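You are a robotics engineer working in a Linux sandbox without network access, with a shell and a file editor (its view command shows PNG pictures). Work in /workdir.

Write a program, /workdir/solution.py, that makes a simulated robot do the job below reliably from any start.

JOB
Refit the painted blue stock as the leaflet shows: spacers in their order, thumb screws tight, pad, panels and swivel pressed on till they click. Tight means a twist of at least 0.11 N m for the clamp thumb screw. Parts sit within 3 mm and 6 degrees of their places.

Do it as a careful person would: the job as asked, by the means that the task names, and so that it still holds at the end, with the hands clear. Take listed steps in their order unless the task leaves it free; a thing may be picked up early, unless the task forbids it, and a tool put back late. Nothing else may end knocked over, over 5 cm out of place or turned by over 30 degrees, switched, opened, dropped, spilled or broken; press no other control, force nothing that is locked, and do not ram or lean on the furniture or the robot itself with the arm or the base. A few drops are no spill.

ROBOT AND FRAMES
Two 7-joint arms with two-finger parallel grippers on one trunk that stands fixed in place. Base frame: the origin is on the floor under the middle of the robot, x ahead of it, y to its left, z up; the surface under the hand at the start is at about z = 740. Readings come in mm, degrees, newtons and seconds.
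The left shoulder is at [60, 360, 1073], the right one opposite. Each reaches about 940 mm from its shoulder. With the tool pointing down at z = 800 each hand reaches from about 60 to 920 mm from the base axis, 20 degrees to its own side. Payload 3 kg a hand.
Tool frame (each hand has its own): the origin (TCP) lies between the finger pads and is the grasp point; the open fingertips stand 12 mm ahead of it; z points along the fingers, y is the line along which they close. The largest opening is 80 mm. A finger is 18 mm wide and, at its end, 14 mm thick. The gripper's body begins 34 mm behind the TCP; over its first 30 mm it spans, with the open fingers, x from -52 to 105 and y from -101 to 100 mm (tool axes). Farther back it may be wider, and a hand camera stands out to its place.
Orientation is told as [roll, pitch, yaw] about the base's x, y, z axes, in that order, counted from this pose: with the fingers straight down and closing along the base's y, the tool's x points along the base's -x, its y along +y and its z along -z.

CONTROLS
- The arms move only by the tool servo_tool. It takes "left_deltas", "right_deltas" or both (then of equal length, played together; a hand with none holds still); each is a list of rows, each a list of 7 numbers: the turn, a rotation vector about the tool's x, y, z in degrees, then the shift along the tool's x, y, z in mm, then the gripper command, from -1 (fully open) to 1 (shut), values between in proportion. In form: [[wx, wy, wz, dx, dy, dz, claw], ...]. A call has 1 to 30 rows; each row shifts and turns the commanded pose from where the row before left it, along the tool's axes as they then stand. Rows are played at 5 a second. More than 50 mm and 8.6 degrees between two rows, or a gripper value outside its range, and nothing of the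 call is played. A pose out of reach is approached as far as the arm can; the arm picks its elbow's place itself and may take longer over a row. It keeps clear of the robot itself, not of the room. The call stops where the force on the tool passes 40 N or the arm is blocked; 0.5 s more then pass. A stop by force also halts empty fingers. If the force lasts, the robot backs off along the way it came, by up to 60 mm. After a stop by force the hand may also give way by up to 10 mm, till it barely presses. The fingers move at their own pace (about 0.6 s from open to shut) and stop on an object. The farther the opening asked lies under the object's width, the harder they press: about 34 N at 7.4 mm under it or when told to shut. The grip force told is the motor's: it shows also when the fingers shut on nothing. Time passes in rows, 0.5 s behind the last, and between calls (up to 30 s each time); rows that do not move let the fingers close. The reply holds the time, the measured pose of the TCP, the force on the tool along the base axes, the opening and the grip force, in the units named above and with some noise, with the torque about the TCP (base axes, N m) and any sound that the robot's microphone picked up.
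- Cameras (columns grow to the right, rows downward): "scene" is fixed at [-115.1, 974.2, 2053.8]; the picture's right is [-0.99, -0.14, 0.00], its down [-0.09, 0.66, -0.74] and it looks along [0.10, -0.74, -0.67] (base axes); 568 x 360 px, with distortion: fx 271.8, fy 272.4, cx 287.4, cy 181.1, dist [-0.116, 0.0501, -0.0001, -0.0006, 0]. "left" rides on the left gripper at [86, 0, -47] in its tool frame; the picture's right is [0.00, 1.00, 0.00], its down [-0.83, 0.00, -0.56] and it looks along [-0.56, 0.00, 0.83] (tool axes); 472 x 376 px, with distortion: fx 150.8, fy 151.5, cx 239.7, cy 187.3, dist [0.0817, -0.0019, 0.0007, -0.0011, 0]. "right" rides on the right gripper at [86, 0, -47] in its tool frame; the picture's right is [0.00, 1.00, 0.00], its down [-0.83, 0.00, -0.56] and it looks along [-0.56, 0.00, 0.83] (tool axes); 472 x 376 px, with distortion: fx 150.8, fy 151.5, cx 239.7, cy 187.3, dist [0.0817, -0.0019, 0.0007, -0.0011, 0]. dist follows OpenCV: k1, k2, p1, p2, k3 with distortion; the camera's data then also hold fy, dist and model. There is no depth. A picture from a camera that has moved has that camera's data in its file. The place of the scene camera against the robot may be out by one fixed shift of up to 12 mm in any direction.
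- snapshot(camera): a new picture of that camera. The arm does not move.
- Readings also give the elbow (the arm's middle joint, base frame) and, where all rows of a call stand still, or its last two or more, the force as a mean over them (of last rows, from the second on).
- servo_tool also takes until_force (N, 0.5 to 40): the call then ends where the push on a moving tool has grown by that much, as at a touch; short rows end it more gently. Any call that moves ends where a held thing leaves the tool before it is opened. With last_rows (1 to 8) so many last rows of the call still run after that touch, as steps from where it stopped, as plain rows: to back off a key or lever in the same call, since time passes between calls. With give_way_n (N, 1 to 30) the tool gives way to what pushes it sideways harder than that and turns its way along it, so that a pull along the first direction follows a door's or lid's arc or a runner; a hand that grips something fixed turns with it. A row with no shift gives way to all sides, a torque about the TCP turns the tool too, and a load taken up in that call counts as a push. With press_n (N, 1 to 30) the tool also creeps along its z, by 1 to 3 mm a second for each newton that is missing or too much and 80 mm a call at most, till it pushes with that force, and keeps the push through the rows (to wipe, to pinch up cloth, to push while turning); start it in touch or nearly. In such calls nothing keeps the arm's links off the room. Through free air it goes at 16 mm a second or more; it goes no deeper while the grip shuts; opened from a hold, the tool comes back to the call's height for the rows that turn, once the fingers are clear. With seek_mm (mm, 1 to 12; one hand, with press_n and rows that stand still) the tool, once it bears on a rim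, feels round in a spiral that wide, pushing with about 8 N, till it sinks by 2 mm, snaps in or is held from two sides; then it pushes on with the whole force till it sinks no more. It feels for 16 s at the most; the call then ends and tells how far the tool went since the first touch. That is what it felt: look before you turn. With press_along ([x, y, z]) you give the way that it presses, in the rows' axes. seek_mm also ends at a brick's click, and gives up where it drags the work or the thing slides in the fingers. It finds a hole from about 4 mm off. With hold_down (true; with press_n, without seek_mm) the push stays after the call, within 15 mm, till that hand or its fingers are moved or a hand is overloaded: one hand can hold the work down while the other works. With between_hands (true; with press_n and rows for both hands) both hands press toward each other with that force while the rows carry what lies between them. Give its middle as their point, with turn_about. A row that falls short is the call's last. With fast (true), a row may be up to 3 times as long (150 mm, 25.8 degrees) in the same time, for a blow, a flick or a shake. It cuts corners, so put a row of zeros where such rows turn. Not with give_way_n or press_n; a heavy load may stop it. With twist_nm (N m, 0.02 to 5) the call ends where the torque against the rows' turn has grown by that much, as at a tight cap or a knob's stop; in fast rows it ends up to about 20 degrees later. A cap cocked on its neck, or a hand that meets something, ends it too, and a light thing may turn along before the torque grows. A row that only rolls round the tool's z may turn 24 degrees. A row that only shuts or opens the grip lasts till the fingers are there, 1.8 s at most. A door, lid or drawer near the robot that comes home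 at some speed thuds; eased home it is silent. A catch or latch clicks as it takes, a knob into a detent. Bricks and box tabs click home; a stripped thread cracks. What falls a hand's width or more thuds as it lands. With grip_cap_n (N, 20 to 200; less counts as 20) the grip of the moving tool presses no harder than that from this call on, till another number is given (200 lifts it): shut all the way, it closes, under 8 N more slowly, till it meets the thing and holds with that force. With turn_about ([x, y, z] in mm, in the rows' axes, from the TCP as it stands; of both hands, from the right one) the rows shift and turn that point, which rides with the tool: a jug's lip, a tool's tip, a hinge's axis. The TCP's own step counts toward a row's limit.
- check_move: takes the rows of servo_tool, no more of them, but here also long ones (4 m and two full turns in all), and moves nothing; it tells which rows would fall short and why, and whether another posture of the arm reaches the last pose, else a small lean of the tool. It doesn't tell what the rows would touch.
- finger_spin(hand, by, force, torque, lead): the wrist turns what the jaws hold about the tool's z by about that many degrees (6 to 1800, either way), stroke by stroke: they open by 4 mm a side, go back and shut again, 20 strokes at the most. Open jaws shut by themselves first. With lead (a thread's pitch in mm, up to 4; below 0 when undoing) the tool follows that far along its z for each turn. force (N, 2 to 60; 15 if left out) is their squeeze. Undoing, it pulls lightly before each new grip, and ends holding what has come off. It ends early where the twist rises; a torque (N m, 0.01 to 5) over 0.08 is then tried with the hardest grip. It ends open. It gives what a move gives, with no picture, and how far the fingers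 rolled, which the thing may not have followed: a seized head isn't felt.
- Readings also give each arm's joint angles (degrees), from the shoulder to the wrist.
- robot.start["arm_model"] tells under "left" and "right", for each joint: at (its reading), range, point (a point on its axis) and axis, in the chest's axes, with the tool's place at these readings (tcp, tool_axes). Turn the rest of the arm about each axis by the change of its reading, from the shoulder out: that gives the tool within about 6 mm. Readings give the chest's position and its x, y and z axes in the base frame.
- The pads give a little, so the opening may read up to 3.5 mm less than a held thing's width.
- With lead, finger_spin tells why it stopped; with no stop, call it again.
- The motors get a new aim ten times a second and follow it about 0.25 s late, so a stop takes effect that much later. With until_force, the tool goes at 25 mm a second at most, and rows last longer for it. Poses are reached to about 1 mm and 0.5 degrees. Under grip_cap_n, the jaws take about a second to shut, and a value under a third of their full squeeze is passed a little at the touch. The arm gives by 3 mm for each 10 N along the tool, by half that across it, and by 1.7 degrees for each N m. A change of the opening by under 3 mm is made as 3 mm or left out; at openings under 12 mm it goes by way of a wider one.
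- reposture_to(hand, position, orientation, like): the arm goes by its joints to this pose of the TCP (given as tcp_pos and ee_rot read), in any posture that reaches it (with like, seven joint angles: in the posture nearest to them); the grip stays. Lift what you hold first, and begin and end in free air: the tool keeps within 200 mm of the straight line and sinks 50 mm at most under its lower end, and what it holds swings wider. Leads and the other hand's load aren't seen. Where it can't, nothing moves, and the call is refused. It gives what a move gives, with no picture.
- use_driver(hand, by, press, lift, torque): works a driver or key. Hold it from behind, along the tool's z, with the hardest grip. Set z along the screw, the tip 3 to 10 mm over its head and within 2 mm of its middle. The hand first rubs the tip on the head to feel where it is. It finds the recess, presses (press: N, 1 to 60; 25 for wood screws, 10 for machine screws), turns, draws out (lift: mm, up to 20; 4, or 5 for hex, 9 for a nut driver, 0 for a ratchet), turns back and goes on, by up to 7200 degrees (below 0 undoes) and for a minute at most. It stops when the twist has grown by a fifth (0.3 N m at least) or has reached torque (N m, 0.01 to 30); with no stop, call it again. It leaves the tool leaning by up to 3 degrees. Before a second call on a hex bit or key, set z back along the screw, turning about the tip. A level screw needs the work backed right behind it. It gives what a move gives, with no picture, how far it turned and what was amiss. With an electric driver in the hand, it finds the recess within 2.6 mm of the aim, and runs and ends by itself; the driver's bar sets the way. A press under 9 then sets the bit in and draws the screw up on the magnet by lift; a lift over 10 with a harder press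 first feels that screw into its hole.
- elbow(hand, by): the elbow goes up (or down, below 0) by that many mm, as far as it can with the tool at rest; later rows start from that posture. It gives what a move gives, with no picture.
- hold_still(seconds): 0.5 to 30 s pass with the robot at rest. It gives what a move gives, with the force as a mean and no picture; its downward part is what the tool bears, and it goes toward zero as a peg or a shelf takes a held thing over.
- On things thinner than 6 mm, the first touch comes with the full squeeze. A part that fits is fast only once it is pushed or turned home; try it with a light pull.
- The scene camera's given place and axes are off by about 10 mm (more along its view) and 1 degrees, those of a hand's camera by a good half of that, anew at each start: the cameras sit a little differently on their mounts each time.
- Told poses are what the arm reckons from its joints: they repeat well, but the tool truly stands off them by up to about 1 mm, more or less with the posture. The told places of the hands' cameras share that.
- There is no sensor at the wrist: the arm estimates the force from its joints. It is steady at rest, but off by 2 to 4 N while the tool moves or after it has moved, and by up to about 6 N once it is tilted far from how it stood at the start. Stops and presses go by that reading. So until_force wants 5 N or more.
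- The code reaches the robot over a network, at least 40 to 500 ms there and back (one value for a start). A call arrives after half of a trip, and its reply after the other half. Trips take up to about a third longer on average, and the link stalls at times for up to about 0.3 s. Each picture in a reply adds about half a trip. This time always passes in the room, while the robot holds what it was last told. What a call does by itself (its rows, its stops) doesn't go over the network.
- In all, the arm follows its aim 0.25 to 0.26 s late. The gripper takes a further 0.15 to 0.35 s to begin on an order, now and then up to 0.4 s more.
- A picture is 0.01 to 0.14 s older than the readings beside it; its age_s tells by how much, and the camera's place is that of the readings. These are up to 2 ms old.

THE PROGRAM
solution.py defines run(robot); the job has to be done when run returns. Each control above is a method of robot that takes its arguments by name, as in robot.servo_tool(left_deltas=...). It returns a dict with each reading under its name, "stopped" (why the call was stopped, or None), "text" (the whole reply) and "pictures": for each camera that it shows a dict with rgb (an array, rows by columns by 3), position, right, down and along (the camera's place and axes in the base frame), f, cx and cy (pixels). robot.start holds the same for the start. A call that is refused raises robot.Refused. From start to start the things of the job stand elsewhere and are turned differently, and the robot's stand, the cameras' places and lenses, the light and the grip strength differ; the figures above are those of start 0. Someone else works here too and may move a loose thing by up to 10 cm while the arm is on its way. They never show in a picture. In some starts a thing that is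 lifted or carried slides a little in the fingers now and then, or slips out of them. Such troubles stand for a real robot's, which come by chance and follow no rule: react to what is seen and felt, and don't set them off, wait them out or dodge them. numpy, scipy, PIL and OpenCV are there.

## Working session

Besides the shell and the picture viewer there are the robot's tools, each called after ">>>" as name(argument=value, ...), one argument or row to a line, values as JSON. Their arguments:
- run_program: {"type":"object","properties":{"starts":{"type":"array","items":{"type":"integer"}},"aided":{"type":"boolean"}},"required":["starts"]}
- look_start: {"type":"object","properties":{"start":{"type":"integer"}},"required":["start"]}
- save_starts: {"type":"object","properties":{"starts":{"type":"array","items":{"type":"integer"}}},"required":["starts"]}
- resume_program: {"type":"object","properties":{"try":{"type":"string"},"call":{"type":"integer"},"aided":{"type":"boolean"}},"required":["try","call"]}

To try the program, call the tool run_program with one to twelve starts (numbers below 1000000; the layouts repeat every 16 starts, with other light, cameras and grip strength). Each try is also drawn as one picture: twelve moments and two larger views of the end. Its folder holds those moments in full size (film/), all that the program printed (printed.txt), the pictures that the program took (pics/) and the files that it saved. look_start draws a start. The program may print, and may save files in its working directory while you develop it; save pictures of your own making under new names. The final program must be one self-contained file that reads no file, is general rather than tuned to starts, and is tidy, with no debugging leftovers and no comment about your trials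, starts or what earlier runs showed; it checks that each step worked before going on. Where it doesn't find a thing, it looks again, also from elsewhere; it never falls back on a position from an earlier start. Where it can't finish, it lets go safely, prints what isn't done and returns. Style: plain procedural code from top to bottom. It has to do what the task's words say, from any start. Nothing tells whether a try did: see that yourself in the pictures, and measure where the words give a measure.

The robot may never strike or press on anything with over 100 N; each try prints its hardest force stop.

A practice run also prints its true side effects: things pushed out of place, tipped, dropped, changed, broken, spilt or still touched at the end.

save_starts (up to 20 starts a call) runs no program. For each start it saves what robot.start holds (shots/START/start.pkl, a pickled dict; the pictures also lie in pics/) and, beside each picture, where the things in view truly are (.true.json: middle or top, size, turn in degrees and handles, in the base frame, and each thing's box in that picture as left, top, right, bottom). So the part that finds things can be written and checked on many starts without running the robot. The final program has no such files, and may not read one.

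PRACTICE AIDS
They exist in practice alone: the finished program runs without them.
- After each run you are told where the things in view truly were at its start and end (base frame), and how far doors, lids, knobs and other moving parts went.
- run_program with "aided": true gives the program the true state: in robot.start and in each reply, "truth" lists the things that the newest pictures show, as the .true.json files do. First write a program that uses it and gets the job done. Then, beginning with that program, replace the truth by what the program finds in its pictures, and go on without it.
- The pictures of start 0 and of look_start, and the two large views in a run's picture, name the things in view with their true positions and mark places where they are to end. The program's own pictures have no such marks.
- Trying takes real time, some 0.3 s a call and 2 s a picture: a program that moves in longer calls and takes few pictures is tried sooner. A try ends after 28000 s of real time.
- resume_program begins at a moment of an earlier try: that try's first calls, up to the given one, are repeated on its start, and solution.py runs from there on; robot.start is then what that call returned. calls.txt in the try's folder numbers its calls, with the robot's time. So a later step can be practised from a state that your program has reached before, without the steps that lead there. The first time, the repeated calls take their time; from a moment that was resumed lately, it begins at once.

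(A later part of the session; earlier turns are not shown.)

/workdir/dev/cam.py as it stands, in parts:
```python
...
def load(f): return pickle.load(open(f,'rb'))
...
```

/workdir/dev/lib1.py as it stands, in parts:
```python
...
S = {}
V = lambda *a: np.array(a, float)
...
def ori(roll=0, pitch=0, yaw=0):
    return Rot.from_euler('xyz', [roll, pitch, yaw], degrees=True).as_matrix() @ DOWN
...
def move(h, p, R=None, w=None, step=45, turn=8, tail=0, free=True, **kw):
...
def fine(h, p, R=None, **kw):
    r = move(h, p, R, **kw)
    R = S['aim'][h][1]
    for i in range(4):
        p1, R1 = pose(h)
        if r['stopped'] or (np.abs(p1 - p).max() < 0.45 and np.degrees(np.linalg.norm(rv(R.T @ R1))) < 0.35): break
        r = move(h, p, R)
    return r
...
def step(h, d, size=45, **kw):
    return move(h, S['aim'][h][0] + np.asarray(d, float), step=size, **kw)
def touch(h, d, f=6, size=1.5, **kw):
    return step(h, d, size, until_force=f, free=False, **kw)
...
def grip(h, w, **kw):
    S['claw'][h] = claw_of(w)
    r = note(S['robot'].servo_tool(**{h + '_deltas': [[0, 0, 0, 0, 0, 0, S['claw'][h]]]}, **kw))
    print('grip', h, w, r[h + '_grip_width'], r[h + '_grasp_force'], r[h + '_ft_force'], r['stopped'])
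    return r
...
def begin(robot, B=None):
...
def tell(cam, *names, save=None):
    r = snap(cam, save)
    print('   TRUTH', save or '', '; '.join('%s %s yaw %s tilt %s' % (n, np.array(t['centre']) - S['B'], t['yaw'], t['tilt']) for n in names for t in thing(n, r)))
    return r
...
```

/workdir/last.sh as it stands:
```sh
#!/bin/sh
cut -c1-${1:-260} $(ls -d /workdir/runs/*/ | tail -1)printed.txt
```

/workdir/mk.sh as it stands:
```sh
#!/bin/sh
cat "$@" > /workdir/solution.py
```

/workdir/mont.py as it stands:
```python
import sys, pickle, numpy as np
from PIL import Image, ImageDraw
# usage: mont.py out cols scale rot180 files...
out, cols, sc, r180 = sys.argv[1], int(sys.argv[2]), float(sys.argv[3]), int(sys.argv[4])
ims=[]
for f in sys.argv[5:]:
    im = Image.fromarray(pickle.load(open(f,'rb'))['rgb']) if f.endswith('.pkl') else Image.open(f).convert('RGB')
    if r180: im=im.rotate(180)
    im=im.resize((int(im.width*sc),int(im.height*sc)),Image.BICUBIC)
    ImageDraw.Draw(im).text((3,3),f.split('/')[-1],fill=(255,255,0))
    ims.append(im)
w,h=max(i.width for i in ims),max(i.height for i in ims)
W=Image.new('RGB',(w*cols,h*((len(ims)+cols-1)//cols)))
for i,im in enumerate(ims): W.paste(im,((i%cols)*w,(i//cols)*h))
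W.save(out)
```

>>> resume_program(
  try="009_start5",
  call=128,
  aided=true,
)

```text
start 5: the program ran to its end; ended at 269 s after 86 calls; force stops 0; side effects: none; picture: runs/024_start5/film.png
truly, at the start (base frame, mm): white butt spacer middle [685.0, -264.0, 771.0], turned 0.0 degrees; grey butt spacer middle [685.0, -159.0, 771.0], turned 0.0 degrees; orange butt spacer middle [685.0, -212.0, 771.0], turned 0.0 degrees; blue cheek rest middle [523.0, -3.0, 771.0], turned 88.0 degrees; black recoil pad middle [685.0, -318.0, 771.0], turned 0.0 degrees; clamp thumb screw middle [492.0, 499.0, 766.0], turned -131.0 degrees; clamp thumb screw middle [573.0, 384.0, 762.0], turned -104.0 degrees; carbon side panel middle [697.0, 355.0, 760.0], turned 167.0 degrees; rubber grip panel middle [795.0, 322.0, 750.0], turned -1.0 degrees; push button swivel middle [519.0, 345.0, 784.0], turned 0.0 degrees; blue butt stock middle [676.0, 143.0, 785.0], turned -90.0 degrees; beige work board middle [630.0, 70.0, 764.0], turned -90.0 degrees; brass rod guide middle [765.0, 595.0, 767.0], turned -90.0 degrees; wooden rod handle middle [910.0, 545.0, 811.0], turned -90.0 degrees
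truly, at the end (base frame, mm): white butt spacer middle [679.0, -27.0, 784.0], turned 0.0 degrees; grey butt spacer middle [679.0, -35.0, 784.0], turned 0.0 degrees; orange butt spacer middle [679.0, -43.0, 784.0], turned 0.0 degrees; blue cheek rest middle [523.0, -2.0, 771.0], turned 88.0 degrees; black recoil pad middle [679.0, -60.0, 785.0], turned 0.0 degrees; clamp thumb screw middle [492.0, 500.0, 766.0], turned -131.0 degrees; clamp thumb screw middle [573.0, 385.0, 762.0], turned -104.0 degrees; carbon side panel middle [697.0, 356.0, 760.0], turned 167.0 degrees; rubber grip panel middle [795.0, 322.0, 750.0], turned -1.0 degrees; blue butt stock middle [677.0, 145.0, 785.0], turned -90.0 degrees; beige work board middle [630.0, 71.0, 764.0], turned -90.0 degrees; stock leaflet middle [926.0, 48.0, 873.0], turned -97.0 degrees
.3 816.6] rot [ 0.3 -0.1 -0.2] F [-1.0, -0.6, 1.3] w 0.0 row 6 (left hand): TOUCH
press left 25 None at [ 40.5  90.3 816.4] moved [ 0.2  0.  -0.2] rot [ 0.1 -0.1 -0.2] F [-11.4, 3.5, 25.4] w 0.0 t 248.8 None
move right to [  46.  -157.8  790.5] at [  45.7 -161.9  790.6] rot [-0.1 -0.   0.1] F [-2.5, -3.7, -0.4] w 0.0 row 21 (right hand): TOUCH
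   TRUTH  pad [  48. -131.  785.] yaw 0.0 tilt 90; work board [  0.   1. 764.] yaw -90.0 tilt 0; butt stock [ 46.  75. 785.] yaw -90.0 tilt 0
press right 10 None at [  46.1 -161.2  790.4] moved [ 0.4  0.7 -0.2] rot [-0.2 -0.   0.1] F [-3.1, -9.1, -1.4] w 0.0 t 259.3 None
   TRUTH  pad [  48. -131.  785.] yaw 0.0 tilt 90; work board [  0.   1. 764.] yaw -90.0 tilt 0; butt stock [ 46.  75. 785.] yaw -90.0 tilt 0
press right 14 None at [  46.9 -160.1  790.4] moved [0.8 1.1 0. ] rot [-0.3  0.   0. ] F [-3.7, -13.0, -0.7] w 0.0 t 260.6 None
   TRUTH  pad [  49. -131.  785.] yaw 0.0 tilt 90; work board [  0.   1. 764.] yaw -90.0 tilt 0; butt stock [ 47.  75. 785.] yaw -90.0 tilt 0
press right 18 None at [  47.  -159.7  790.6] moved [0.1 0.4 0.2] rot [-0.4  0.  -0.1] F [-3.9, -17.9, -0.5] w 0.0 t 261.9 None
   TRUTH  pad [  49. -131.  785.] yaw 0.0 tilt 90; work board [  0.   1. 764.] yaw -90.0 tilt 0; butt stock [ 47.  75. 785.] yaw -90.0 tilt 0
press right 22 None at [  47.1 -159.1  790.5] moved [ 0.1  0.6 -0.1] rot [-0.5  0.  -0.1] F [-6.0, -21.8, 0.2] w 0.0 t 263.2 None
   TRUTH  pad [  49. -131.  785.] yaw 0.0 tilt 90; work board [  0.   1. 764.] yaw -90.0 tilt 0; butt stock [ 47.  75. 785.] yaw -90.0 tilt 0
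press right 26 None at [  47.1 -158.5  790.4] moved [ 0.   0.6 -0.1] rot [-0.5  0.1 -0.2] F [-5.9, -25.6, 0.4] w 0.0 t 264.5 None
   TRUTH  pad [  49. -131.  785.] yaw 0.0 tilt 90; work board [  0.   1. 764.] yaw -90.0 tilt 0; butt stock [ 47.  75. 785.] yaw -90.0 tilt 0
      NOTE ['heard: snap']
press right 30 None at [  46.7 -157.2  790.9] moved [-0.4  1.3  0.5] rot [-0.5  0.1 -0.2] F [-9.7, -28.9, 2.7] w 0.0 t 265.8 None
   TRUTH  pad [  49. -130.  785.] yaw 0.0 tilt 90; work board [  0.   1. 764.] yaw -90.0 tilt 0; butt stock [ 47.  75. 785.] yaw -90.0 tilt 0
move right to [  46.7 -182.2  790.9] at [  46.2 -167.7  790.9] rot [ 0.   0.2 -0.2] F [-0.7, -1.5, 0.4] w 0.0 
move left to [ 42.   90.5 876.2] at [ 40.1  89.8 864.3] rot [0.1 0.  0. ] F [0.3, -1.2, 0.4] w 0.0 
   TRUTH pad7 pad [  49. -130.  785.] yaw 0.0 tilt 90; work board [  0.   1. 764.] yaw -90.0 tilt 0; butt stock [ 47.  75. 785.] yaw -90.0 tilt 0
```

```bash
cd /workdir; ./last.sh 200 | head -40; tail -5 runs/024_start5/calls.txt
```

```text
grip right 0 24.6 38.3 [-0.4, -0.6, -1.5] None
move right to [  46.  -151.   849.5] at [  44.6 -150.3  847.3] rot [ 0.  -0.2  0.3] F [-0.1, 0.2, -1.5] w 31.7 
   TRUTH pad0 pad [  47. -151.  771.] yaw 0.0 tilt 90; butt stock [ 45.  75. 785.] yaw -90.0 tilt 0
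both [2.8 0.  0. ] [-2.8  0.   0. ] L [ -34.4 -152.5  779.5] [-0.7 -0.6  0.8] R [ 124.2 -155.4  777.3] [-2.3 -1.9  0.1] 
both [ 2.8 -1.   0. ] [-2.8 -0.4 -0.2] L [ -33.4 -154.5  779.4] [-5.4 -0.6  0.1] R [ 122.2 -156.   777.4] [ 2.2 -0.8 -0.6] 
both [2.8 1.4 0.1] [-2.8  0.4 -0.4] L [ -32.4 -153.7  778.6] [-11.1  -1.5   0.7] R [ 121.8 -156.8  778.4] [ 7.9 -0.4 -0.7] 
both [2.8 0.5 1.1] [-2.8  1.3 -1.6] L [ -32.2 -154.1  778.7] [-15.4   0.2   0.8] R [ 120.8 -156.4  777.7] [13.4 -0.6 -0.2] 
both [2.8 1.  1. ] [-2.8  0.8 -0.7] L [ -32.  -153.6  779. ] [-18.9  -0.5   1.3] R [ 120.2 -156.3  777.7] [18.4 -0.8  0.8] 
   TRUTH pad2 pad [  45. -151.  771.] yaw 1.0 tilt 90
both [ 3.1  3.  13.4] [ 3.1  3.  13.4] L [ -31.2 -152.2  788.4] [-23.9  -1.7  -1.1] R [ 124.5 -153.2  792. ] [24.1 -0.5 -2.1] 
both [0.5 1.6 4. ] [ 0.5 -0.1 -0.9] L [ -31.1 -151.5  788.9] [-23.7  -0.1  -0.6] R [ 124.9 -154.2  791.3] [23.3 -1.1 -0.6] 
both [0.3 0.9 3.5] [ 0.3  0.9 -0.2] L [ -30.4 -150.6  792.4] [-24.1  -1.   -0.1] R [ 125.3 -153.7  790.5] [23.1 -0.7 -0.4] 
both [-0.3  0.   0. ] [-0.3  0.4  0.6] L [ -30.7 -150.8  792.3] [-24.6  -1.2  -0.1] R [ 125.1 -152.9  791.4] [22.3 -1.  -0.4] 
   TRUTH pad4 pad [  48. -147.  784.] yaw 1.0 tilt 90
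both [-0.   1.2  0.1] [-0.   0.6 -0.3] L [ -30.7 -149.1  793.2] [-23.5  -1.2  -0.2] R [ 125.2 -152.   790.4] [21.7 -1.9 -1.9] 
both [-0.1 -0.5 -0.8] [-0.1 -0.3  0.7] L [ -30.8 -150.1  792.2] [-23.8  -1.7  -0.5] R [ 125.1 -153.   791.7] [23.5 -1.  -0.9] 
both [0.  0.5 0.2] [ 0.   0.7 -0.6] L [ -30.6 -149.7  792.7] [-23.1  -1.3   0.7] R [ 125.4 -152.1  791.1] [21.1 -0.7 -1.6] 
both [0, 2.5, 0] [0, 2.5, 0] L [ -31.1 -147.1  792.2] [-24.4  -0.5   1.8] R [ 124.9 -149.   791.4] [23.2  0.5 -1.4] 
both [0, 2.5, 0] [0, 2.5, 0] L [ -31.  -144.9  792.6] [-24.1  -0.6   0. ] R [ 124.8 -146.8  791. ] [21.7 -2.2 -2.2] 
both [0, 2.5, 0] [0, 2.5, 0] L [ -30.9 -142.6  792.7] [-24.1  -0.2   0.6] R [ 125.  -144.   791.6] [21.8 -0.8 -1. ] 
both [0, 2.5, 0] [0, 2.5, 0] L [ -30.7 -140.5  793.2] [-24.2  -0.8   0.8] R [ 125.3 -141.4  792.2] [22.2 -3.  -1.8] 
both [0, 2.5, 0] [0, 2.5, 0] L [ -30.8 -138.3  792.3] [-23.7  -2.3   0.3] R [ 125.1 -139.8  792. ] [23.  -2.9 -1.9] 
both [0, 2.5, 0] [0, 2.5, 0] L [ -31.  -135.5  792.7] [-25.1  -1.8  -0.6] R [ 125.1 -138.   792.2] [21.4 -2.6 -1.7] 
both [0, 2.5, 0] [0, 2.5, 0] L [ -30.9 -133.1  792.7] [-25.7  -0.8  -0.1] R [ 125. -137.  792.] [23.6 -4.3 -2.3] 
both [0, 2.5, 0] [0, 2.5, 0] L [ -31.  -130.9  792.8] [-23.9  -1.1  -1. ] R [ 125.  -136.9  791.9] [22.8 -6.3 -2. ] 
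both [0, 2.5, 0] [0, 2.5, 0] L [ -30.9 -130.5  792.5] [-26.5  -4.1  -0.2] R [ 125.1 -135.7  792.2] [24.  -7.5 -1.4] 
   TRUTH pad5 pad [  48. -131.  785.] yaw 1.0 tilt 90; butt stock [ 45.  75. 785.] yaw -90.0 tilt 0
both [-16, -2, 0] [16, -2, 0] L [ -35.7 -126.8  796.4] [-0.1 -0.6  1.1] R [ 132.  -130.2  788. ] [-0.4 -0.5  0.3] 
   TRUTH pad6 pad [  47. -132.  785.] yaw 0.0 tilt 90; butt stock [ 45.  75. 785.] yaw -90.0 tilt 0
move left to [ 40.  90. 812.] at [ 40.3  90.3 816.6] rot [ 0.3 -0.1 -0.2] F [-1.0, -0.6, 1.3] w 0.0 row 6 (left hand): TOUCH
press left 25 None at [ 40.5  90.3 816.4] moved [ 0.2  0.  -0.2] rot [ 0.1 -0.1 -0.2] F [-11.4, 3.5, 25.4] w 0.0 t 248.8 None
move right to [  46.  -157.8  790.5] at [  45.7 -161.9  790.6] rot [-0.1 -0.   0.1] F [-2.5, -3.7, -0.4] w 0.0 row 21 (right hand): TOUCH
   TRUTH  pad [  48. -131.  785.] yaw 0.0 tilt 90; work board [  0.   1. 764.] yaw -90.0 tilt 0; butt stock [ 46.  75. 785.] yaw -90.0 tilt 0
press right 10 None at [  46.1 -161.2  790.4] moved [ 0.4  0.7 -0.2] rot [-0.2 -0.   0.1] F [-3.1, -9.1, -1.4] w 0.0 t 259.3 None
   TRUTH  pad [  48. -131.  785.] yaw 0.0 tilt 90; work board [  0.   1. 764.] yaw -90.0 tilt 0; butt stock [ 46.  75. 785.] yaw -90.0 tilt 0
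press right 14 None at [  46.9 -160.1  790.4] moved [0.8 1.1 0. ] rot [-0.3  0.   0. ] F [-3.7, -13.0, -0.7] w 0.0 t 260.6 None
   TRUTH  pad [  49. -131.  785.] yaw 0.0 tilt 90; work board [  0.   1. 764.] yaw -90.0 tilt 0; butt stock [ 47.  75. 785.] yaw -90.0 tilt 0
press right 18 None at [  47.  -159.7  790.6] moved [0.1 0.4 0.2] rot [-0.4  0.  -0.1] F [-3.9, -17.9, -0.5] w 0.0 t 261.9 None
   TRUTH  pad [  49. -131.  785.] yaw 0.0 tilt 90; work board [  0.   1. 764.] yaw -90.0 tilt 0; butt stock [ 47.  75. 785.] yaw -90.0 tilt 0
press right 22 None at [  47.1 -159.1  790.5] moved [ 0.1  0.6 -0.1] rot [-0.5  0.  -0.1] F [-6.0, -21.8, 0.2] w 0.0 t 263.2 None
210 265.9 s snapshot
211 266.8 s servo_tool
212 267.8 s servo_tool
213 268.7 s servo_tool
214 268.8 s snapshot
```

```bash
cd /workdir; python3 mont.py v/m.png 3 1.0 1 runs/004_start5/cheeka.pkl runs/004_start5/cheekb.pkl runs/004_start5/comb0.pkl runs/004_start5/comb1.pkl runs/004_start5/comb2.pkl runs/004_start5/topall.pkl runs/004_start5/scr0a.pkl runs/004_start5/scr1a.pkl runs/004_start5/cara.pkl; ls v | head -80
```

```text
a.png
all_left_0.png
all_left_1.png
all_right_0.png
all_right_1.png
b.png
m.png
s0_left.png
s0_right.png
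s0_scene.png
```

View /workdir/v/m.png

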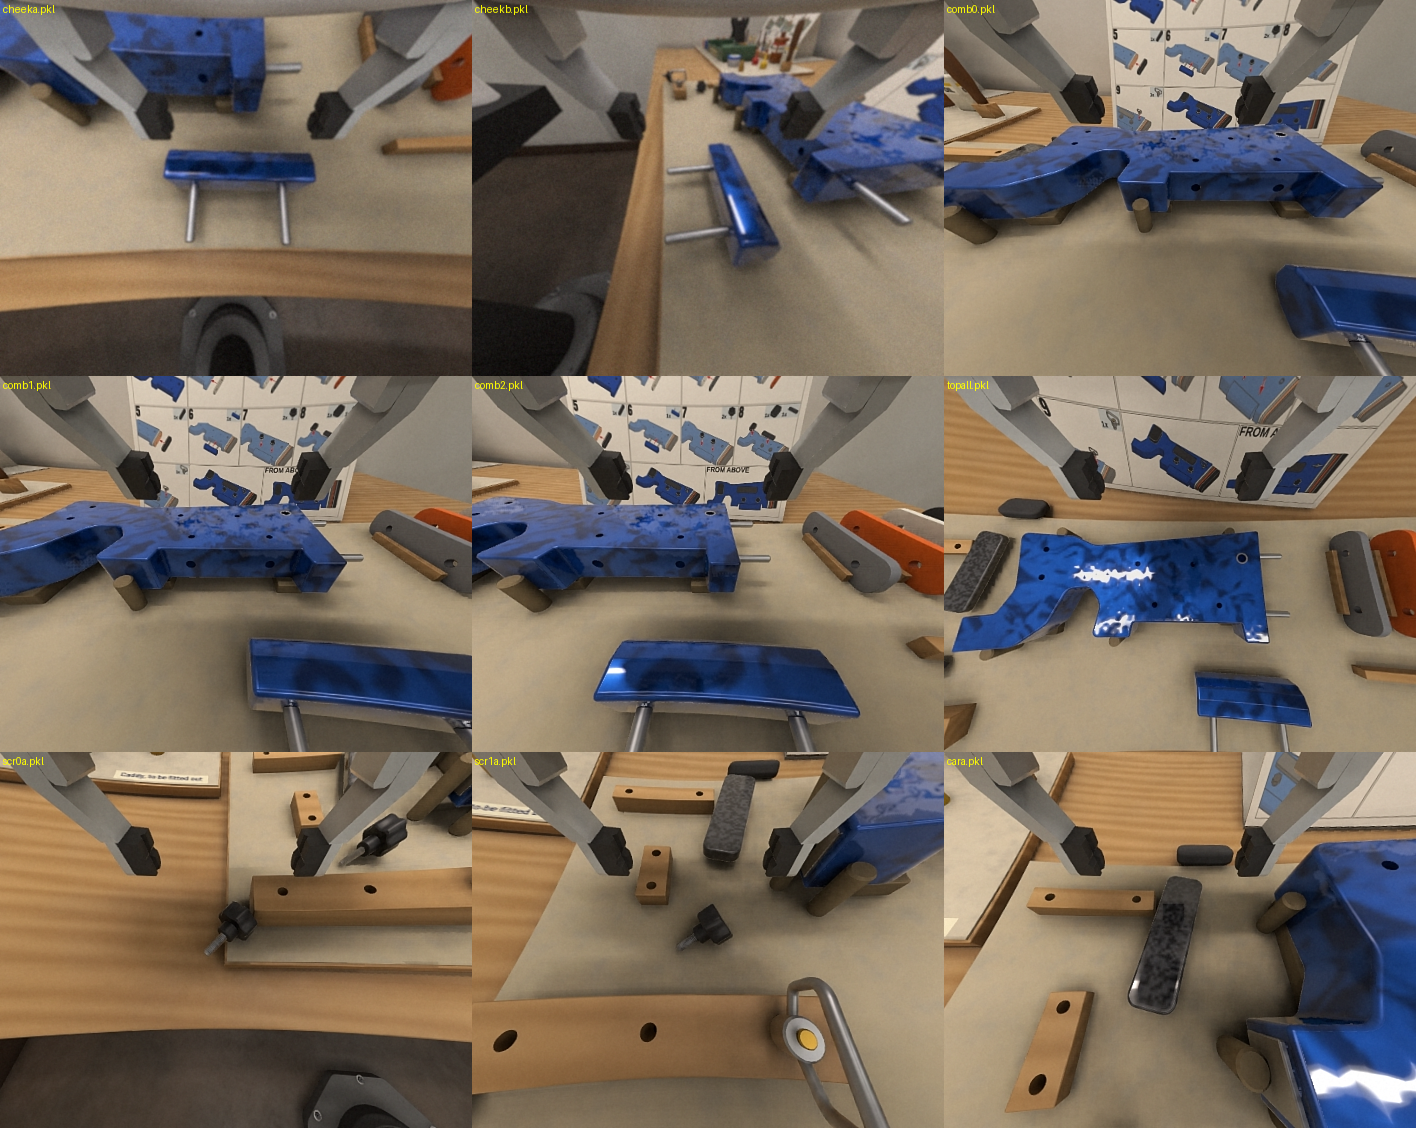

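```bash
cd /workdir; python3 - <<'EOF'
import json
d=json.load(open('shots/5/pics/000_right.true.json'))
for t in d['things']: print(t)
EOF
cat > dev/e11.py <<'EOF'
def run(robot):
    B = begin(robot, [630, 70, 0])
    h, o = 'right', 'left'
    move(o, B + [-60, 330, 950], ori())
    c = V(523, -2, 771); a = math.radians(88)
    n = V(-math.sin(a), math.cos(a), 0)
    g = c - 25 * n + [0, 0, 5]
    yaw = -92
    move(h, V(560, -100, 900), ori(), w=50)
    move(h, g + [0, 0, 80], ori(0, 0, yaw))
    tell(h, 'cheek', 'butt stock', save='c0')
    fine(h, g)
    grip(h, 0)
    tell(h, 'cheek', save='c1')
    step(h, [0, 0, 20], 5); step(h, [0, 0, 60])
    tell(h, 'cheek', save='c2')
    T = V(677, 145, 0) - [46, 72.5, 0]
    mouth = T + [0.3, -3.35, 785]
    p = mouth - [50 + 14.5 + 6, 0, -5]
    move(h, p + [0, 0, 60], ori(0, 0, 0)); move(h, p + [0, 0, 60], ori(0, 0, 90))
    fine(h, p)
    tell(h, 'cheek', 'butt stock', save='c3')
    print(S['last']['right_joint angles'])
    for off in ((0, 0), (1, 0), (-1, 0), (0, 1), (0, -1), (2, 0), (-2, 0), (0, 2), (0, -2), (3, 0), (-3, 0)):
        print('OFF', off)
        fine(h, p + [2, off[0], off[1]])
        touch(h, [12, 0, 0], 7)
        tell(h, 'cheek', 'butt stock')
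        move(h, p + [0, off[0], off[1]], step=3)
EOF
./mk.sh dev/lib1.py dev/e11.py
```

```text
{'name': 'white butt spacer', 'centre': [685.0, -264.0, 771.0], 'size': [135.0, 39.0, 8.0], 'yaw': 0.0, 'tilt': 90, 'foot_top_z': [752.0, 791.0], 'box': [230, 153, 235, 202]}
{'name': 'grey butt spacer', 'centre': [685.0, -159.0, 771.0], 'size': [135.0, 39.0, 8.0], 'yaw': 0.0, 'tilt': 90, 'foot_top_z': [752.0, 791.0], 'box': [269, 153, 281, 202]}
{'name': 'orange butt spacer', 'centre': [685.0, -212.0, 771.0], 'size': [135.0, 39.0, 8.0], 'yaw': 0.0, 'tilt': 90, 'foot_top_z': [752.0, 791.0], 'box': [251, 153, 257, 202]}
{'name': 'blue cheek rest', 'centre': [523.0, -3.0, 771.0], 'size': [120.0, 79.0, 38.0], 'yaw': 88.0, 'tilt': 0, 'foot_top_z': [752.0, 790.0], 'box': [326, 71, 414, 128]}
{'name': 'black recoil pad', 'centre': [685.0, -318.0, 771.0], 'size': [135.0, 39.0, 26.0], 'yaw': 0.0, 'tilt': 90, 'foot_top_z': [752.0, 791.0], 'box': [203, 153, 220, 202]}
{'name': 'clamp thumb screw', 'centre': [492.0, 499.0, 766.0], 'size': [27.0, 27.0, 37.0], 'yaw': -131.0, 'tilt': 90, 'foot_top_z': [751.0, 780.0]}
{'name': 'clamp thumb screw', 'centre': [573.0, 384.0, 762.0], 'size': [27.0, 27.0, 37.0], 'yaw': -104.0, 'tilt': 66, 'foot_top_z': [739.0, 785.0]}
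{'name': 'carbon side panel', 'centre': [697.0, 355.0, 760.0], 'size': [110.0, 32.0, 17.0], 'yaw': 167.0, 'tilt': 0, 'foot_top_z': [752.0, 769.0], 'box': [474, 187, 486, 200]}
{'name': 'rubber grip panel', 'centre': [795.0, 322.0, 750.0], 'size': [38.0, 58.0, 20.0], 'yaw': -1.0, 'tilt': 25, 'foot_top_z': [733.0, 767.0], 'box': [428, 204, 466, 214]}
{'name': 'push button swivel', 'centre': [519.0, 345.0, 784.0], 'size': [38.0, 14.0, 41.0], 'yaw': 0.0, 'tilt': 0, 'foot_top_z': [764.0, 805.0]}
{'name': 'blue butt stock', 'centre': [676.0, 143.0, 785.0], 'size': [335.0, 138.0, 38.0], 'yaw': -90.0, 'tilt': 0, 'foot_top_z': [766.0, 804.0], 'box': [320, 145, 487, 208]}
{'name': 'beige work board', 'centre': [630.0, 70.0, 764.0], 'size': [860.0, 310.0, 48.0], 'yaw': -90.0, 'tilt': 0, 'foot_top_z': [740.0, 788.0], 'box': [179, 58, 494, 206]}
{'name': 'brass rod guide', 'centre': [765.0, 595.0, 767.0], 'size': [20.0, 20.0, 30.0], 'yaw': -90.0, 'tilt': 0, 'foot_top_z': [752.0, 782.0]}
{'name': 'wooden rod handle', 'centre': [910.0, 545.0, 811.0], 'size': [24.0, 24.0, 110.0], 'yaw': -90.0, 'tilt': 0, 'foot_top_z': [756.0, 866.0]}
```

>>> resume_program(
  try="024_start5",
  call=214,
  aided=true,
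)

```text
start 5: the program ran to its end; ended at 359 s after 96 calls; force stops 1, the hardest at 40 N; side effects: painted cheek is still touched; picture: runs/025_start5/film.png
truly, at the start (base frame, mm): white butt spacer middle [685.0, -264.0, 771.0], turned 0.0 degrees; grey butt spacer middle [685.0, -159.0, 771.0], turned 0.0 degrees; orange butt spacer middle [685.0, -212.0, 771.0], turned 0.0 degrees; blue cheek rest middle [523.0, -3.0, 771.0], turned 88.0 degrees; black recoil pad middle [685.0, -318.0, 771.0], turned 0.0 degrees; clamp thumb screw middle [492.0, 499.0, 766.0], turned -131.0 degrees; clamp thumb screw middle [573.0, 384.0, 762.0], turned -104.0 degrees; carbon side panel middle [697.0, 355.0, 760.0], turned 167.0 degrees; rubber grip panel middle [795.0, 322.0, 750.0], turned -1.0 degrees; push button swivel middle [519.0, 345.0, 784.0], turned 0.0 degrees; blue butt stock middle [676.0, 143.0, 785.0], turned -90.0 degrees; beige work board middle [630.0, 70.0, 764.0], turned -90.0 degrees; brass rod guide middle [765.0, 595.0, 767.0], turned -90.0 degrees; wooden rod handle middle [910.0, 545.0, 811.0], turned -90.0 degrees
truly, at the end (base frame, mm): white butt spacer middle [676.0, -28.0, 784.0], turned -1.0 degrees; grey butt spacer middle [676.0, -37.0, 784.0], turned -1.0 degrees; orange butt spacer middle [676.0, -45.0, 784.0], turned -2.0 degrees; blue cheek rest middle [585.0, 65.0, 788.0], turned -90.0 degrees; black recoil pad middle [678.0, -210.0, 776.0], turned 0.0 degrees; clamp thumb screw middle [491.0, 502.0, 766.0], turned -131.0 degrees; clamp thumb screw middle [573.0, 387.0, 762.0], turned -103.0 degrees; carbon side panel middle [696.0, 358.0, 760.0], turned 167.0 degrees; rubber grip panel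 middle [795.0, 322.0, 750.0], turned -1.0 degrees; beige work board middle [629.0, 73.0, 764.0], turned -90.0 degrees; blue butt stock middle [677.0, 144.0, 785.0], turned -91.0 degrees; brass rod guide middle [765.0, 595.0, 767.0], turned -90.0 degrees; stock leaflet middle [926.0, 48.0, 873.0], turned -97.0 degrees; wooden rod handle middle [910.0, 545.0, 811.0], turned -90.0 degrees; patch tin middle [765.0, 690.0, 767.0], turned -90.0 degrees; yellow spout cap middle [860.0, 615.0, 772.0], turned -90.0 degrees
t at 40 N']
      NOTE ['stops so far: 1, the hardest at 40 N']
      NOTE ['stops so far: 1, the hardest at 40 N']
move right to [-55.2  -2.8 790. ] at [-62.9  -2.4 789.5] rot [ 0.   0.1 -0.2] F [-1.7, -1.4, -1.8] w 30.6 row 7 (right hand): TOUCH
   TRUTH  cheek [-40.  -4. 787.] yaw -90.0 tilt 14; butt stock [ 47.  74. 785.] yaw -91.0 tilt 0
      NOTE ['stops so far: 1, the hardest at 40 N']
OFF (0, 2)
      NOTE ['stops so far: 1, the hardest at 40 N']
      NOTE ['stops so far: 1, the hardest at 40 N']
      NOTE ['stops so far: 1, the hardest at 40 N']
      NOTE ['stops so far: 1, the hardest at 40 N']
      NOTE ['stops so far: 1, the hardest at 40 N']
      NOTE ['stops so far: 1, the hardest at 40 N']
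move right to [-55.2  -0.8 792. ] at [-62.9  -0.5 791.5] rot [ 0.   0.1 -0.2] F [-1.3, 0.0, -1.9] w 30.6 row 7 (right hand): TOUCH
   TRUTH  cheek [-40.  -3. 789.] yaw -90.0 tilt 14; butt stock [ 47.  74. 785.] yaw -91.0 tilt 0
      NOTE ['stops so far: 1, the hardest at 40 N']
OFF (0, -2)
      NOTE ['stops so far: 1, the hardest at 40 N']
      NOTE ['stops so far: 1, the hardest at 40 N']
move right to [-55.2  -0.8 788. ] at [-63.   -1.1 788.4] rot [-0.1  0.1 -0.1] F [-2.1, 0.1, -1.7] w 30.6 row 6 (right hand): TOUCH
   TRUTH  cheek [-40.  -3. 786.] yaw -90.0 tilt 14; butt stock [ 47.  74. 785.] yaw -91.0 tilt 0
      NOTE ['stops so far: 1, the hardest at 40 N']
OFF (3, 0)
      NOTE ['stops so far: 1, the hardest at 40 N']
      NOTE ['stops so far: 1, the hardest at 40 N']
      NOTE ['stops so far: 1, the hardest at 40 N']
      NOTE ['stops so far: 1, the hardest at 40 N']
      NOTE ['stops so far: 1, the hardest at 40 N']
move right to [-55.2   2.2 790. ] at [-62.8   2.8 789.9] rot [-0.2 -0.1 -0.3] F [-0.2, -0.1, -1.4] w 30.6 row 7 (right hand): TOUCH
   TRUTH  cheek [-39.   0. 787.] yaw -90.0 tilt 14; butt stock [ 47.  74. 785.] yaw -91.0 tilt 0
      NOTE ['stops so far: 1, the hardest at 40 N']
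OFF (-3, 0)
      NOTE ['stops so far: 1, the hardest at 40 N']
      NOTE ['stops so far: 1, the hardest at 40 N']
      NOTE ['stops so far: 1, the hardest at 40 N']
      NOTE ['stops so far: 1, the hardest at 40 N']
      NOTE ['stops so far: 1, the hardest at 40 N']
move right to [-55.2  -3.8 790. ] at [-62.8  -3.3 789.4] rot [ 0.   0.  -0.2] F [-2.2, 0.4, -1.7] w 30.6 row 7 (right hand): TOUCH
   TRUTH  cheek [-40.  -5. 787.] yaw -90.0 tilt 14; butt stock [ 47.  74. 785.] yaw -91.0 tilt 0
      NOTE ['stops so far: 1, the hardest at 40 N']
```

```bash
cd /workdir; ./last.sh 200
```

```text
      NOTE ['stops so far: 1, the hardest at 40 N']
      NOTE ['stops so far: 1, the hardest at 40 N']
      NOTE ['stops so far: 1, the hardest at 40 N']
   TRUTH c0 cheek [-109.  -70.  771.] yaw 88.0 tilt 0; butt stock [ 43.  74. 785.] yaw -93.0 tilt 0
      NOTE ['stops so far: 1, the hardest at 40 N']
      NOTE ['stops so far: 1, the hardest at 40 N']
      NOTE ['stops so far: 1, the hardest at 40 N']
      NOTE ['stops so far: 1, the hardest at 40 N']
grip right 0 30.6 37.9 [0.4, -1.3, -0.9] None
   TRUTH c1 cheek [-106.  -69.  771.] yaw 87.0 tilt 1
      NOTE ['stops so far: 1, the hardest at 40 N']
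      NOTE ['stops so far: 1, the hardest at 40 N']
   TRUTH c2 cheek [-106.  -69.  851.] yaw 88.0 tilt 1
      NOTE ['stops so far: 1, the hardest at 40 N']
      NOTE ['stops so far: 1, the hardest at 40 N']
      NOTE ['stops so far: 1, the hardest at 40 N']
move right to [-69.2  -0.8 790. ] at [-67.9  -0.8 795.9] rot [-0.5 -1.5  0. ] F [-4.1, -2.5, 11.8] w 31.1 
      NOTE ['stops so far: 1, the hardest at 40 N']
move right to [-69.2  -0.8 790. ] at [-68.4  -0.4 792.9] rot [ 0.1 -1.3  0.1] F [-1.6, -1.0, 16.9] w 31.3 
      NOTE ['stops so far: 1, the hardest at 40 N']
move right to [-69.2  -0.8 790. ] at [-68.4  -0.3 792.8] rot [ 0.2 -0.9  0.1] F [-1.5, -1.1, 21.1] w 31.3 
      NOTE ['stops so far: 1, the hardest at 40 N']
move right to [-69.2  -0.8 790. ] at [-68.4  -0.1 792.6] rot [ 0.3 -0.5  0.2] F [-1.2, -0.9, 24.7] w 31.5 
      NOTE ['stops so far: 1, the hardest at 40 N']
move right to [-69.2  -0.8 790. ] at [-68.4   0.  792.4] rot [ 0.4 -0.3  0.1] F [-0.2, -1.3, 28.0] w 31.5 
   TRUTH c3 cheek [-45.  -2. 792.] yaw -91.0 tilt 20; butt stock [ 43.  74. 785.] yaw -93.0 tilt 0
[34.4, 42.1, 6.6, 100.6, -7.1, 37.1, -45.2]
OFF (0, 0)
      NOTE ['stops so far: 1, the hardest at 40 N']
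      NOTE ['stops so far: 1, the hardest at 40 N']
      NOTE ['stops so far: 1, the hardest at 40 N']
      NOTE ['stops so far: 1, the hardest at 40 N']
      NOTE ['stops so far: 1, the hardest at 40 N']
      NOTE ['stops so far: 1, the hardest at 40 N']
move right to [-55.2  -0.8 790. ] at [-67.3   0.  791. ] rot [-0.4 -0.4  0.2] F [-4.5, -2.3, 6.4] w 32.0 row 3 (right hand): TOUCH
   TRUTH  cheek [-44.  -1. 792.] yaw -90.0 tilt 20; butt stock [ 43.  74. 785.] yaw -93.0 tilt 0
      NOTE ['stops so far: 1, the hardest at 40 N']
OFF (1, 0)
      NOTE ['stops so far: 1, the hardest at 40 N']
      NOTE ['stops so far: 1, the hardest at 40 N']
      NOTE ['stops so far: 1, the hardest at 40 N']
      NOTE ['stops so far: 1, the hardest at 40 N']
      NOTE ['stops so far: 1, the hardest at 40 N']
      NOTE ['stops so far: 1, the hardest at 40 N']
move right to [-55.2   0.2 790. ] at [-67.2   1.2 792.1] rot [-0.4 -0.7  0.2] F [-1.9, 0.1, 3.1] w 31.5 row 3 (right hand): TOUCH
   TRUTH  cheek [-44.   0. 792.] yaw -90.0 tilt 20; butt stock [ 43.  74. 785.] yaw -93.0 tilt 0
      NOTE ['stops so far: 1, the hardest at 40 N']
OFF (-1, 0)
      NOTE ['stops so far: 1, the hardest at 40 N']
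move right to [-67.2  -1.8 790. ] at [-67.2   0.  791.9] rot [-0.6 -0.6  0.1] F [-1.3, 2.3, 5.8] w 31.5 
      NOTE ['stops so far: 1, the hardest at 40 N']
      NOTE ['stops so far: 1, the hardest at 40 N']
      NOTE ['stops so far: 1, the hardest at 40 N']
      NOTE ['stops so far: 1, the hardest at 40 N']
      NOTE ['stops so far: 1, the hardest at 40 N']
move right to [-55.2  -1.8 790. ] at [-67.3  -1.4 792.4] rot [ 0.  -0.7  0.3] F [-3.5, -0.2, 4.8] w 31.5 row 3 (right hand): TOUCH
   TRUTH  cheek [-44.  -3. 792.] yaw -90.0 tilt 20; butt stock [ 44.  74. 785.] yaw -93.0 tilt 0
      NOTE ['stops so far: 1, the hardest at 40 N']
move right to [-69.2  -1.8 790. ] at [-67.4  -1.4 792.2] rot [ 0.  -0.9  0.3] F [-1.4, 0.6, 6.4] w 31.5 
OFF (0, 1)
      NOTE ['stops so far: 1, the hardest at 40 N']
      NOTE ['stops so far: 1, the hardest at 40 N']
      NOTE ['stops so far: 1, the hardest at 40 N']
      NOTE ['stops so far: 1, the hardest at 40 N']
      NOTE ['stops so far: 1, the hardest at 40 N']
      NOTE ['stops so far: 1, the hardest at 40 N']
move right to [-55.2  -0.8 791. ] at [-66.9  -0.3 792.3] rot [-0.1 -0.5 -0.1] F [-2.1, 0.5, 1.4] w 31.3 row 3 (right hand): TOUCH
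   TRUTH  cheek [-44.  -2. 792.] yaw -91.0 tilt 20; butt stock [ 44.  74. 785.] yaw -92.0 tilt 0
      NOTE ['stops so far: 1, the hardest at 40 N']
OFF (0, -1)
      NOTE ['stops so far: 1, the hardest at 40 N']
move right to [-67.2  -0.8 789. ] at [-68.5  -0.3 791.8] rot [ 0.2 -0.7 -0.2] F [-5.3, -0.5, 8.5] w 31.1 
      NOTE ['stops so far: 1, the hardest at 40 N']
move right to [-67.2  -0.8 789. ] at [-65.8  -1.9 786.8] rot [ 0.3  0.2 -0.2] F [-1.6, 0.8, 3.6] w 30.8 
      NOTE ['stops so far: 1, the hardest at 40 N']
      NOTE ['stops so far: 1, the hardest at 40 N']
      NOTE ['stops so far: 1, the hardest at 40 N']
      NOTE ['stops so far: 1, the hardest at 40 N']
move right to [-55.2  -0.8 789. ] at [-62.8  -0.7 788.9] rot [-0.1  0.1 -0.5] F [-1.2, 1.2, -0.9] w 30.6 row 6 (right hand): TOUCH
   TRUTH  cheek [-39.  -3. 786.] yaw -90.0 tilt 14; butt stock [ 47.  74. 785.] yaw -91.0 tilt 0
      NOTE ['stops so far: 1, the hardest at 40 N']
OFF (2, 0)
      NOTE ['stops so far: 1, the hardest at 40 N']
      NOTE ['stops so far: 1, the hardest at 40 N']
      NOTE ['stops so far: 1, the hardest at 40 N']
move right to [-55.2   1.2 790. ] at [-62.9   1.7 789.7] rot [ 0.2 -0.  -0.3] F [-1.6, 0.5, -1.9] w 30.6 row 7 (right hand): TOUCH
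   TRUTH  cheek [-39.   0. 787.] yaw -90.0 tilt 13; butt stock [ 47.  74. 785.] yaw -91.0 tilt 0
      NOTE ['stops so far: 1, the hardest at 40 N']
OFF (-2, 0)
      NOTE ['stops so far: 1, the hardest at 40 N']
      NOTE ['stops so far: 1, the hardest at 40 N']
      NOTE ['stops so far: 1, the hardest at 40 N']
move right to [-55.2  -2.8 790. ] at [-62.9  -2.4 789.5] rot [ 0.   0.1 -0.2] F [-1.7, -1.4, -1.8] w 30.6 row 7 (right hand): TOUCH
   TRUTH  cheek [-40.  -4. 787.] yaw -90.0 tilt 14; butt stock [ 47.  74. 785.] yaw -91.0 tilt 0
      NOTE ['stops so far: 1, the hardest at 40 N']
OFF (0, 2)
      NOTE ['stops so far: 1, the hardest at 40 N']
      NOTE ['stops so far: 1, the hardest at 40 N']
      NOTE ['stops so far: 1, the hardest at 40 N']
      NOTE ['stops so far: 1, the hardest at 40 N']
      NOTE ['stops so far: 1, the hardest at 40 N']
      NOTE ['stops so far: 1, the hardest at 40 N']
move right to [-55.2  -0.8 792. ] at [-62.9  -0.5 791.5] rot [ 0.   0.1 -0.2] F [-1.3, 0.0, -1.9] w 30.6 row 7 (right hand): TOUCH
   TRUTH  cheek [-40.  -3. 789.] yaw -90.0 tilt 14; butt stock [ 47.  74. 785.] yaw -91.0 tilt 0
      NOTE ['stops so far: 1, the hardest at 40 N']
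OFF (0, -2)
      NOTE ['stops so far: 1, the hardest at 40 N']
      NOTE ['stops so far: 1, the hardest at 40 N']
move right to [-55.2  -0.8 788. ] at [-63.   -1.1 788.4] rot [-0.1  0.1 -0.1] F [-2.1, 0.1, -1.7] w 30.6 row 6 (right hand): TOUCH
   TRUTH  cheek [-40.  -3. 786.] yaw -90.0 tilt 14; butt stock [ 47.  74. 785.] yaw -91.0 tilt 0
      NOTE ['stops so far: 1, the hardest at 40 N']
OFF (3, 0)
      NOTE ['stops so far: 1, the hardest at 40 N']
      NOTE ['stops so far: 1, the hardest at 40 N']
      NOTE ['stops so far: 1, the hardest at 40 N']
      NOTE ['stops so far: 1, the hardest at 40 N']
      NOTE ['stops so far: 1, the hardest at 40 N']
move right to [-55.2   2.2 790. ] at [-62.8   2.8 789.9] rot [-0.2 -0.1 -0.3] F [-0.2, -0.1, -1.4] w 30.6 row 7 (right hand): TOUCH
   TRUTH  cheek [-39.   0. 787.] yaw -90.0 tilt 14; butt stock [ 47.  74. 785.] yaw -91.0 tilt 0
      NOTE ['stops so far: 1, the hardest at 40 N']
OFF (-3, 0)
      NOTE ['stops so far: 1, the hardest at 40 N']
      NOTE ['stops so far: 1, the hardest at 40 N']
      NOTE ['stops so far: 1, the hardest at 40 N']
      NOTE ['stops so far: 1, the hardest at 40 N']
      NOTE ['stops so far: 1, the hardest at 40 N']
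move right to [-55.2  -3.8 790. ] at [-62.8  -3.3 789.4] rot [ 0.   0.  -0.2] F [-2.2, 0.4, -1.7] w 30.6 row 7 (right hand): TOUCH
   TRUTH  cheek [-40.  -5. 787.] yaw -90.0 tilt 14; butt stock [ 47.  74. 785.] yaw -91.0 tilt 0
      NOTE ['stops so far: 1, the hardest at 40 N']
```

View /workdir/runs/025_start5/film.png

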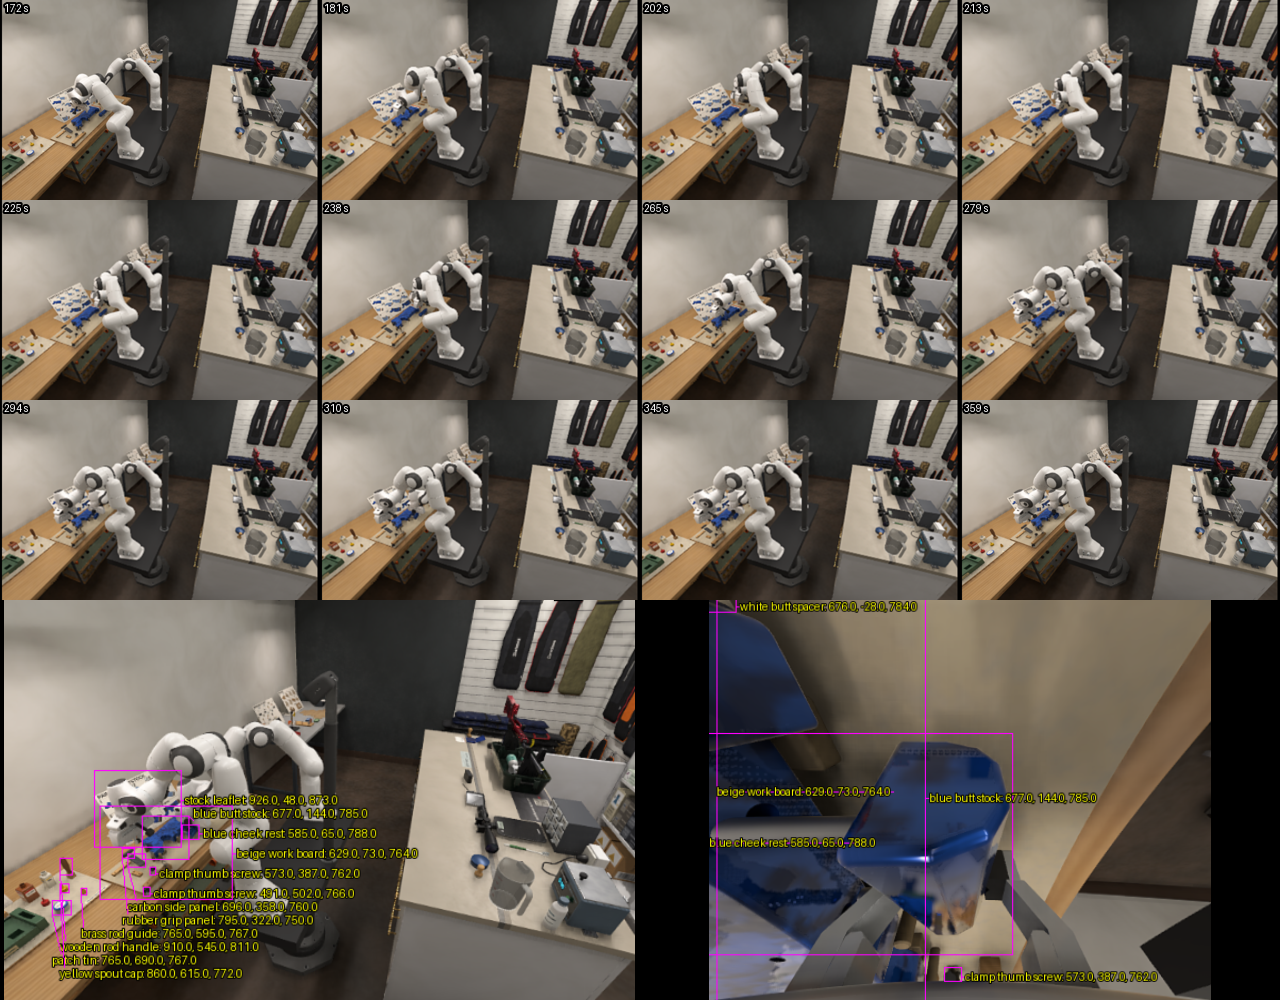

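```bash
cd /workdir; sed -n 208,225p runs/025_start5/calls.txt; tail -4 runs/024_start5/printed.txt; python3 mont.py v/m.png 2 1.3 1 runs/025_start5/c0.pkl runs/025_start5/c1.pkl runs/025_start5/c2.pkl runs/025_start5/c3.pkl
```

```text
208 264.9 s snapshot
209 266.1 s servo_tool
210 266.2 s snapshot
211 267.0 s servo_tool
212 268.0 s servo_tool
213 269.0 s servo_tool
214 269.1 s snapshot
215 271.7 s servo_tool
216 273.1 s servo_tool
217 276.2 s servo_tool
218 276.3 s snapshot
219 277.3 s servo_tool
220 278.1 s servo_tool
221 278.9 s servo_tool
222 280.6 s servo_tool
223 280.7 s snapshot
224 282.1 s servo_tool
225 283.1 s servo_tool
   TRUTH  pad [  49. -130.  785.] yaw 0.0 tilt 90; work board [  0.   1. 764.] yaw -90.0 tilt 0; butt stock [ 47.  75. 785.] yaw -90.0 tilt 0
move right to [  46.7 -182.2  790.9] at [  46.2 -167.7  790.9] rot [ 0.   0.2 -0.2] F [-0.7, -1.5, 0.4] w 0.0 
move left to [ 42.   90.5 876.2] at [ 40.1  89.8 864.3] rot [0.1 0.  0. ] F [0.3, -1.2, 0.4] w 0.0 
   TRUTH pad7 pad [  49. -130.  785.] yaw 0.0 tilt 90; work board [  0.   1. 764.] yaw -90.0 tilt 0; butt stock [ 47.  75. 785.] yaw -90.0 tilt 0
```

View /workdir/v/m.png

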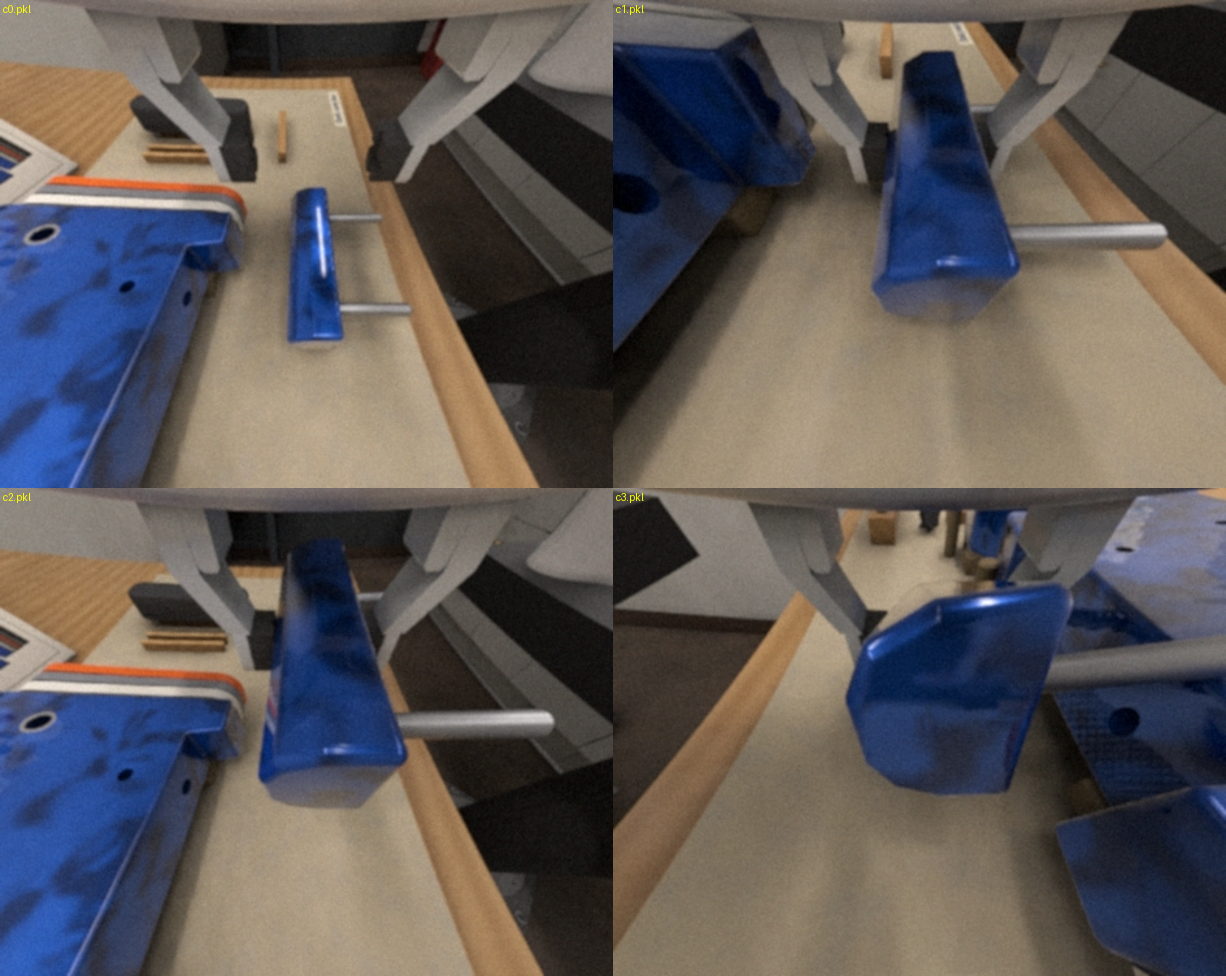

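```bash
cd /workdir; ls runs/025_start5 runs/025_start5/film runs/025_start5/pics | head -90; paste <(sed -n 125,216p runs/024_start5/calls.txt) <(sed -n 125,216p runs/025_start5/calls.txt) | awk 'NR%6==1'
```

```text
runs/025_start5:
c0.pkl
c1.pkl
c2.pkl
c3.pkl
calls.txt
film
film.png
pics
printed.txt
solution.py

runs/025_start5/film:
00_172s.png
01_181s.png
02_202s.png
03_213s.png
04_225s.png
05_238s.png
06_265s.png
07_279s.png
08_294s.png
09_310s.png
10_345s.png
11_359s.png

runs/025_start5/pics:
250_right.json
250_right.png
254_right.json
254_right.png
260_right.json
260_right.png
263_right.json
263_right.png
271_right.json
271_right.png
279_right.json
279_right.png
287_right.json
287_right.png
296_right.json
296_right.png
304_right.json
304_right.png
312_right.json
312_right.png
318_right.json
318_right.png
323_right.json
323_right.png
331_right.json
331_right.png
336_right.json
336_right.png
343_right.json
343_right.png
350_right.json
350_right.png
125 170.4 s servo_tool	125 170.4 s servo_tool
131 177.9 s servo_tool	131 177.9 s servo_tool
137 183.3 s servo_tool	137 183.3 s servo_tool
143 190.2 s servo_tool	143 189.6 s servo_tool
149 195.1 s snapshot	149 194.6 s snapshot
155 201.3 s servo_tool	155 200.2 s servo_tool
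161 209.2 s servo_tool	161 208.1 s servo_tool
167 216.8 s servo_tool	167 215.7 s servo_tool
173 222.5 s servo_tool	173 221.1 s servo_tool
179 231.3 s servo_tool	179 229.8 s servo_tool
185 239.3 s snapshot	185 237.8 s snapshot
191 245.9 s servo_tool	191 244.6 s servo_tool
197 258.0 s servo_tool	197 258.2 s servo_tool
203 261.9 s servo_tool	203 262.1 s servo_tool
209 265.8 s servo_tool	209 266.1 s servo_tool
	215 271.7 s servo_tool
```

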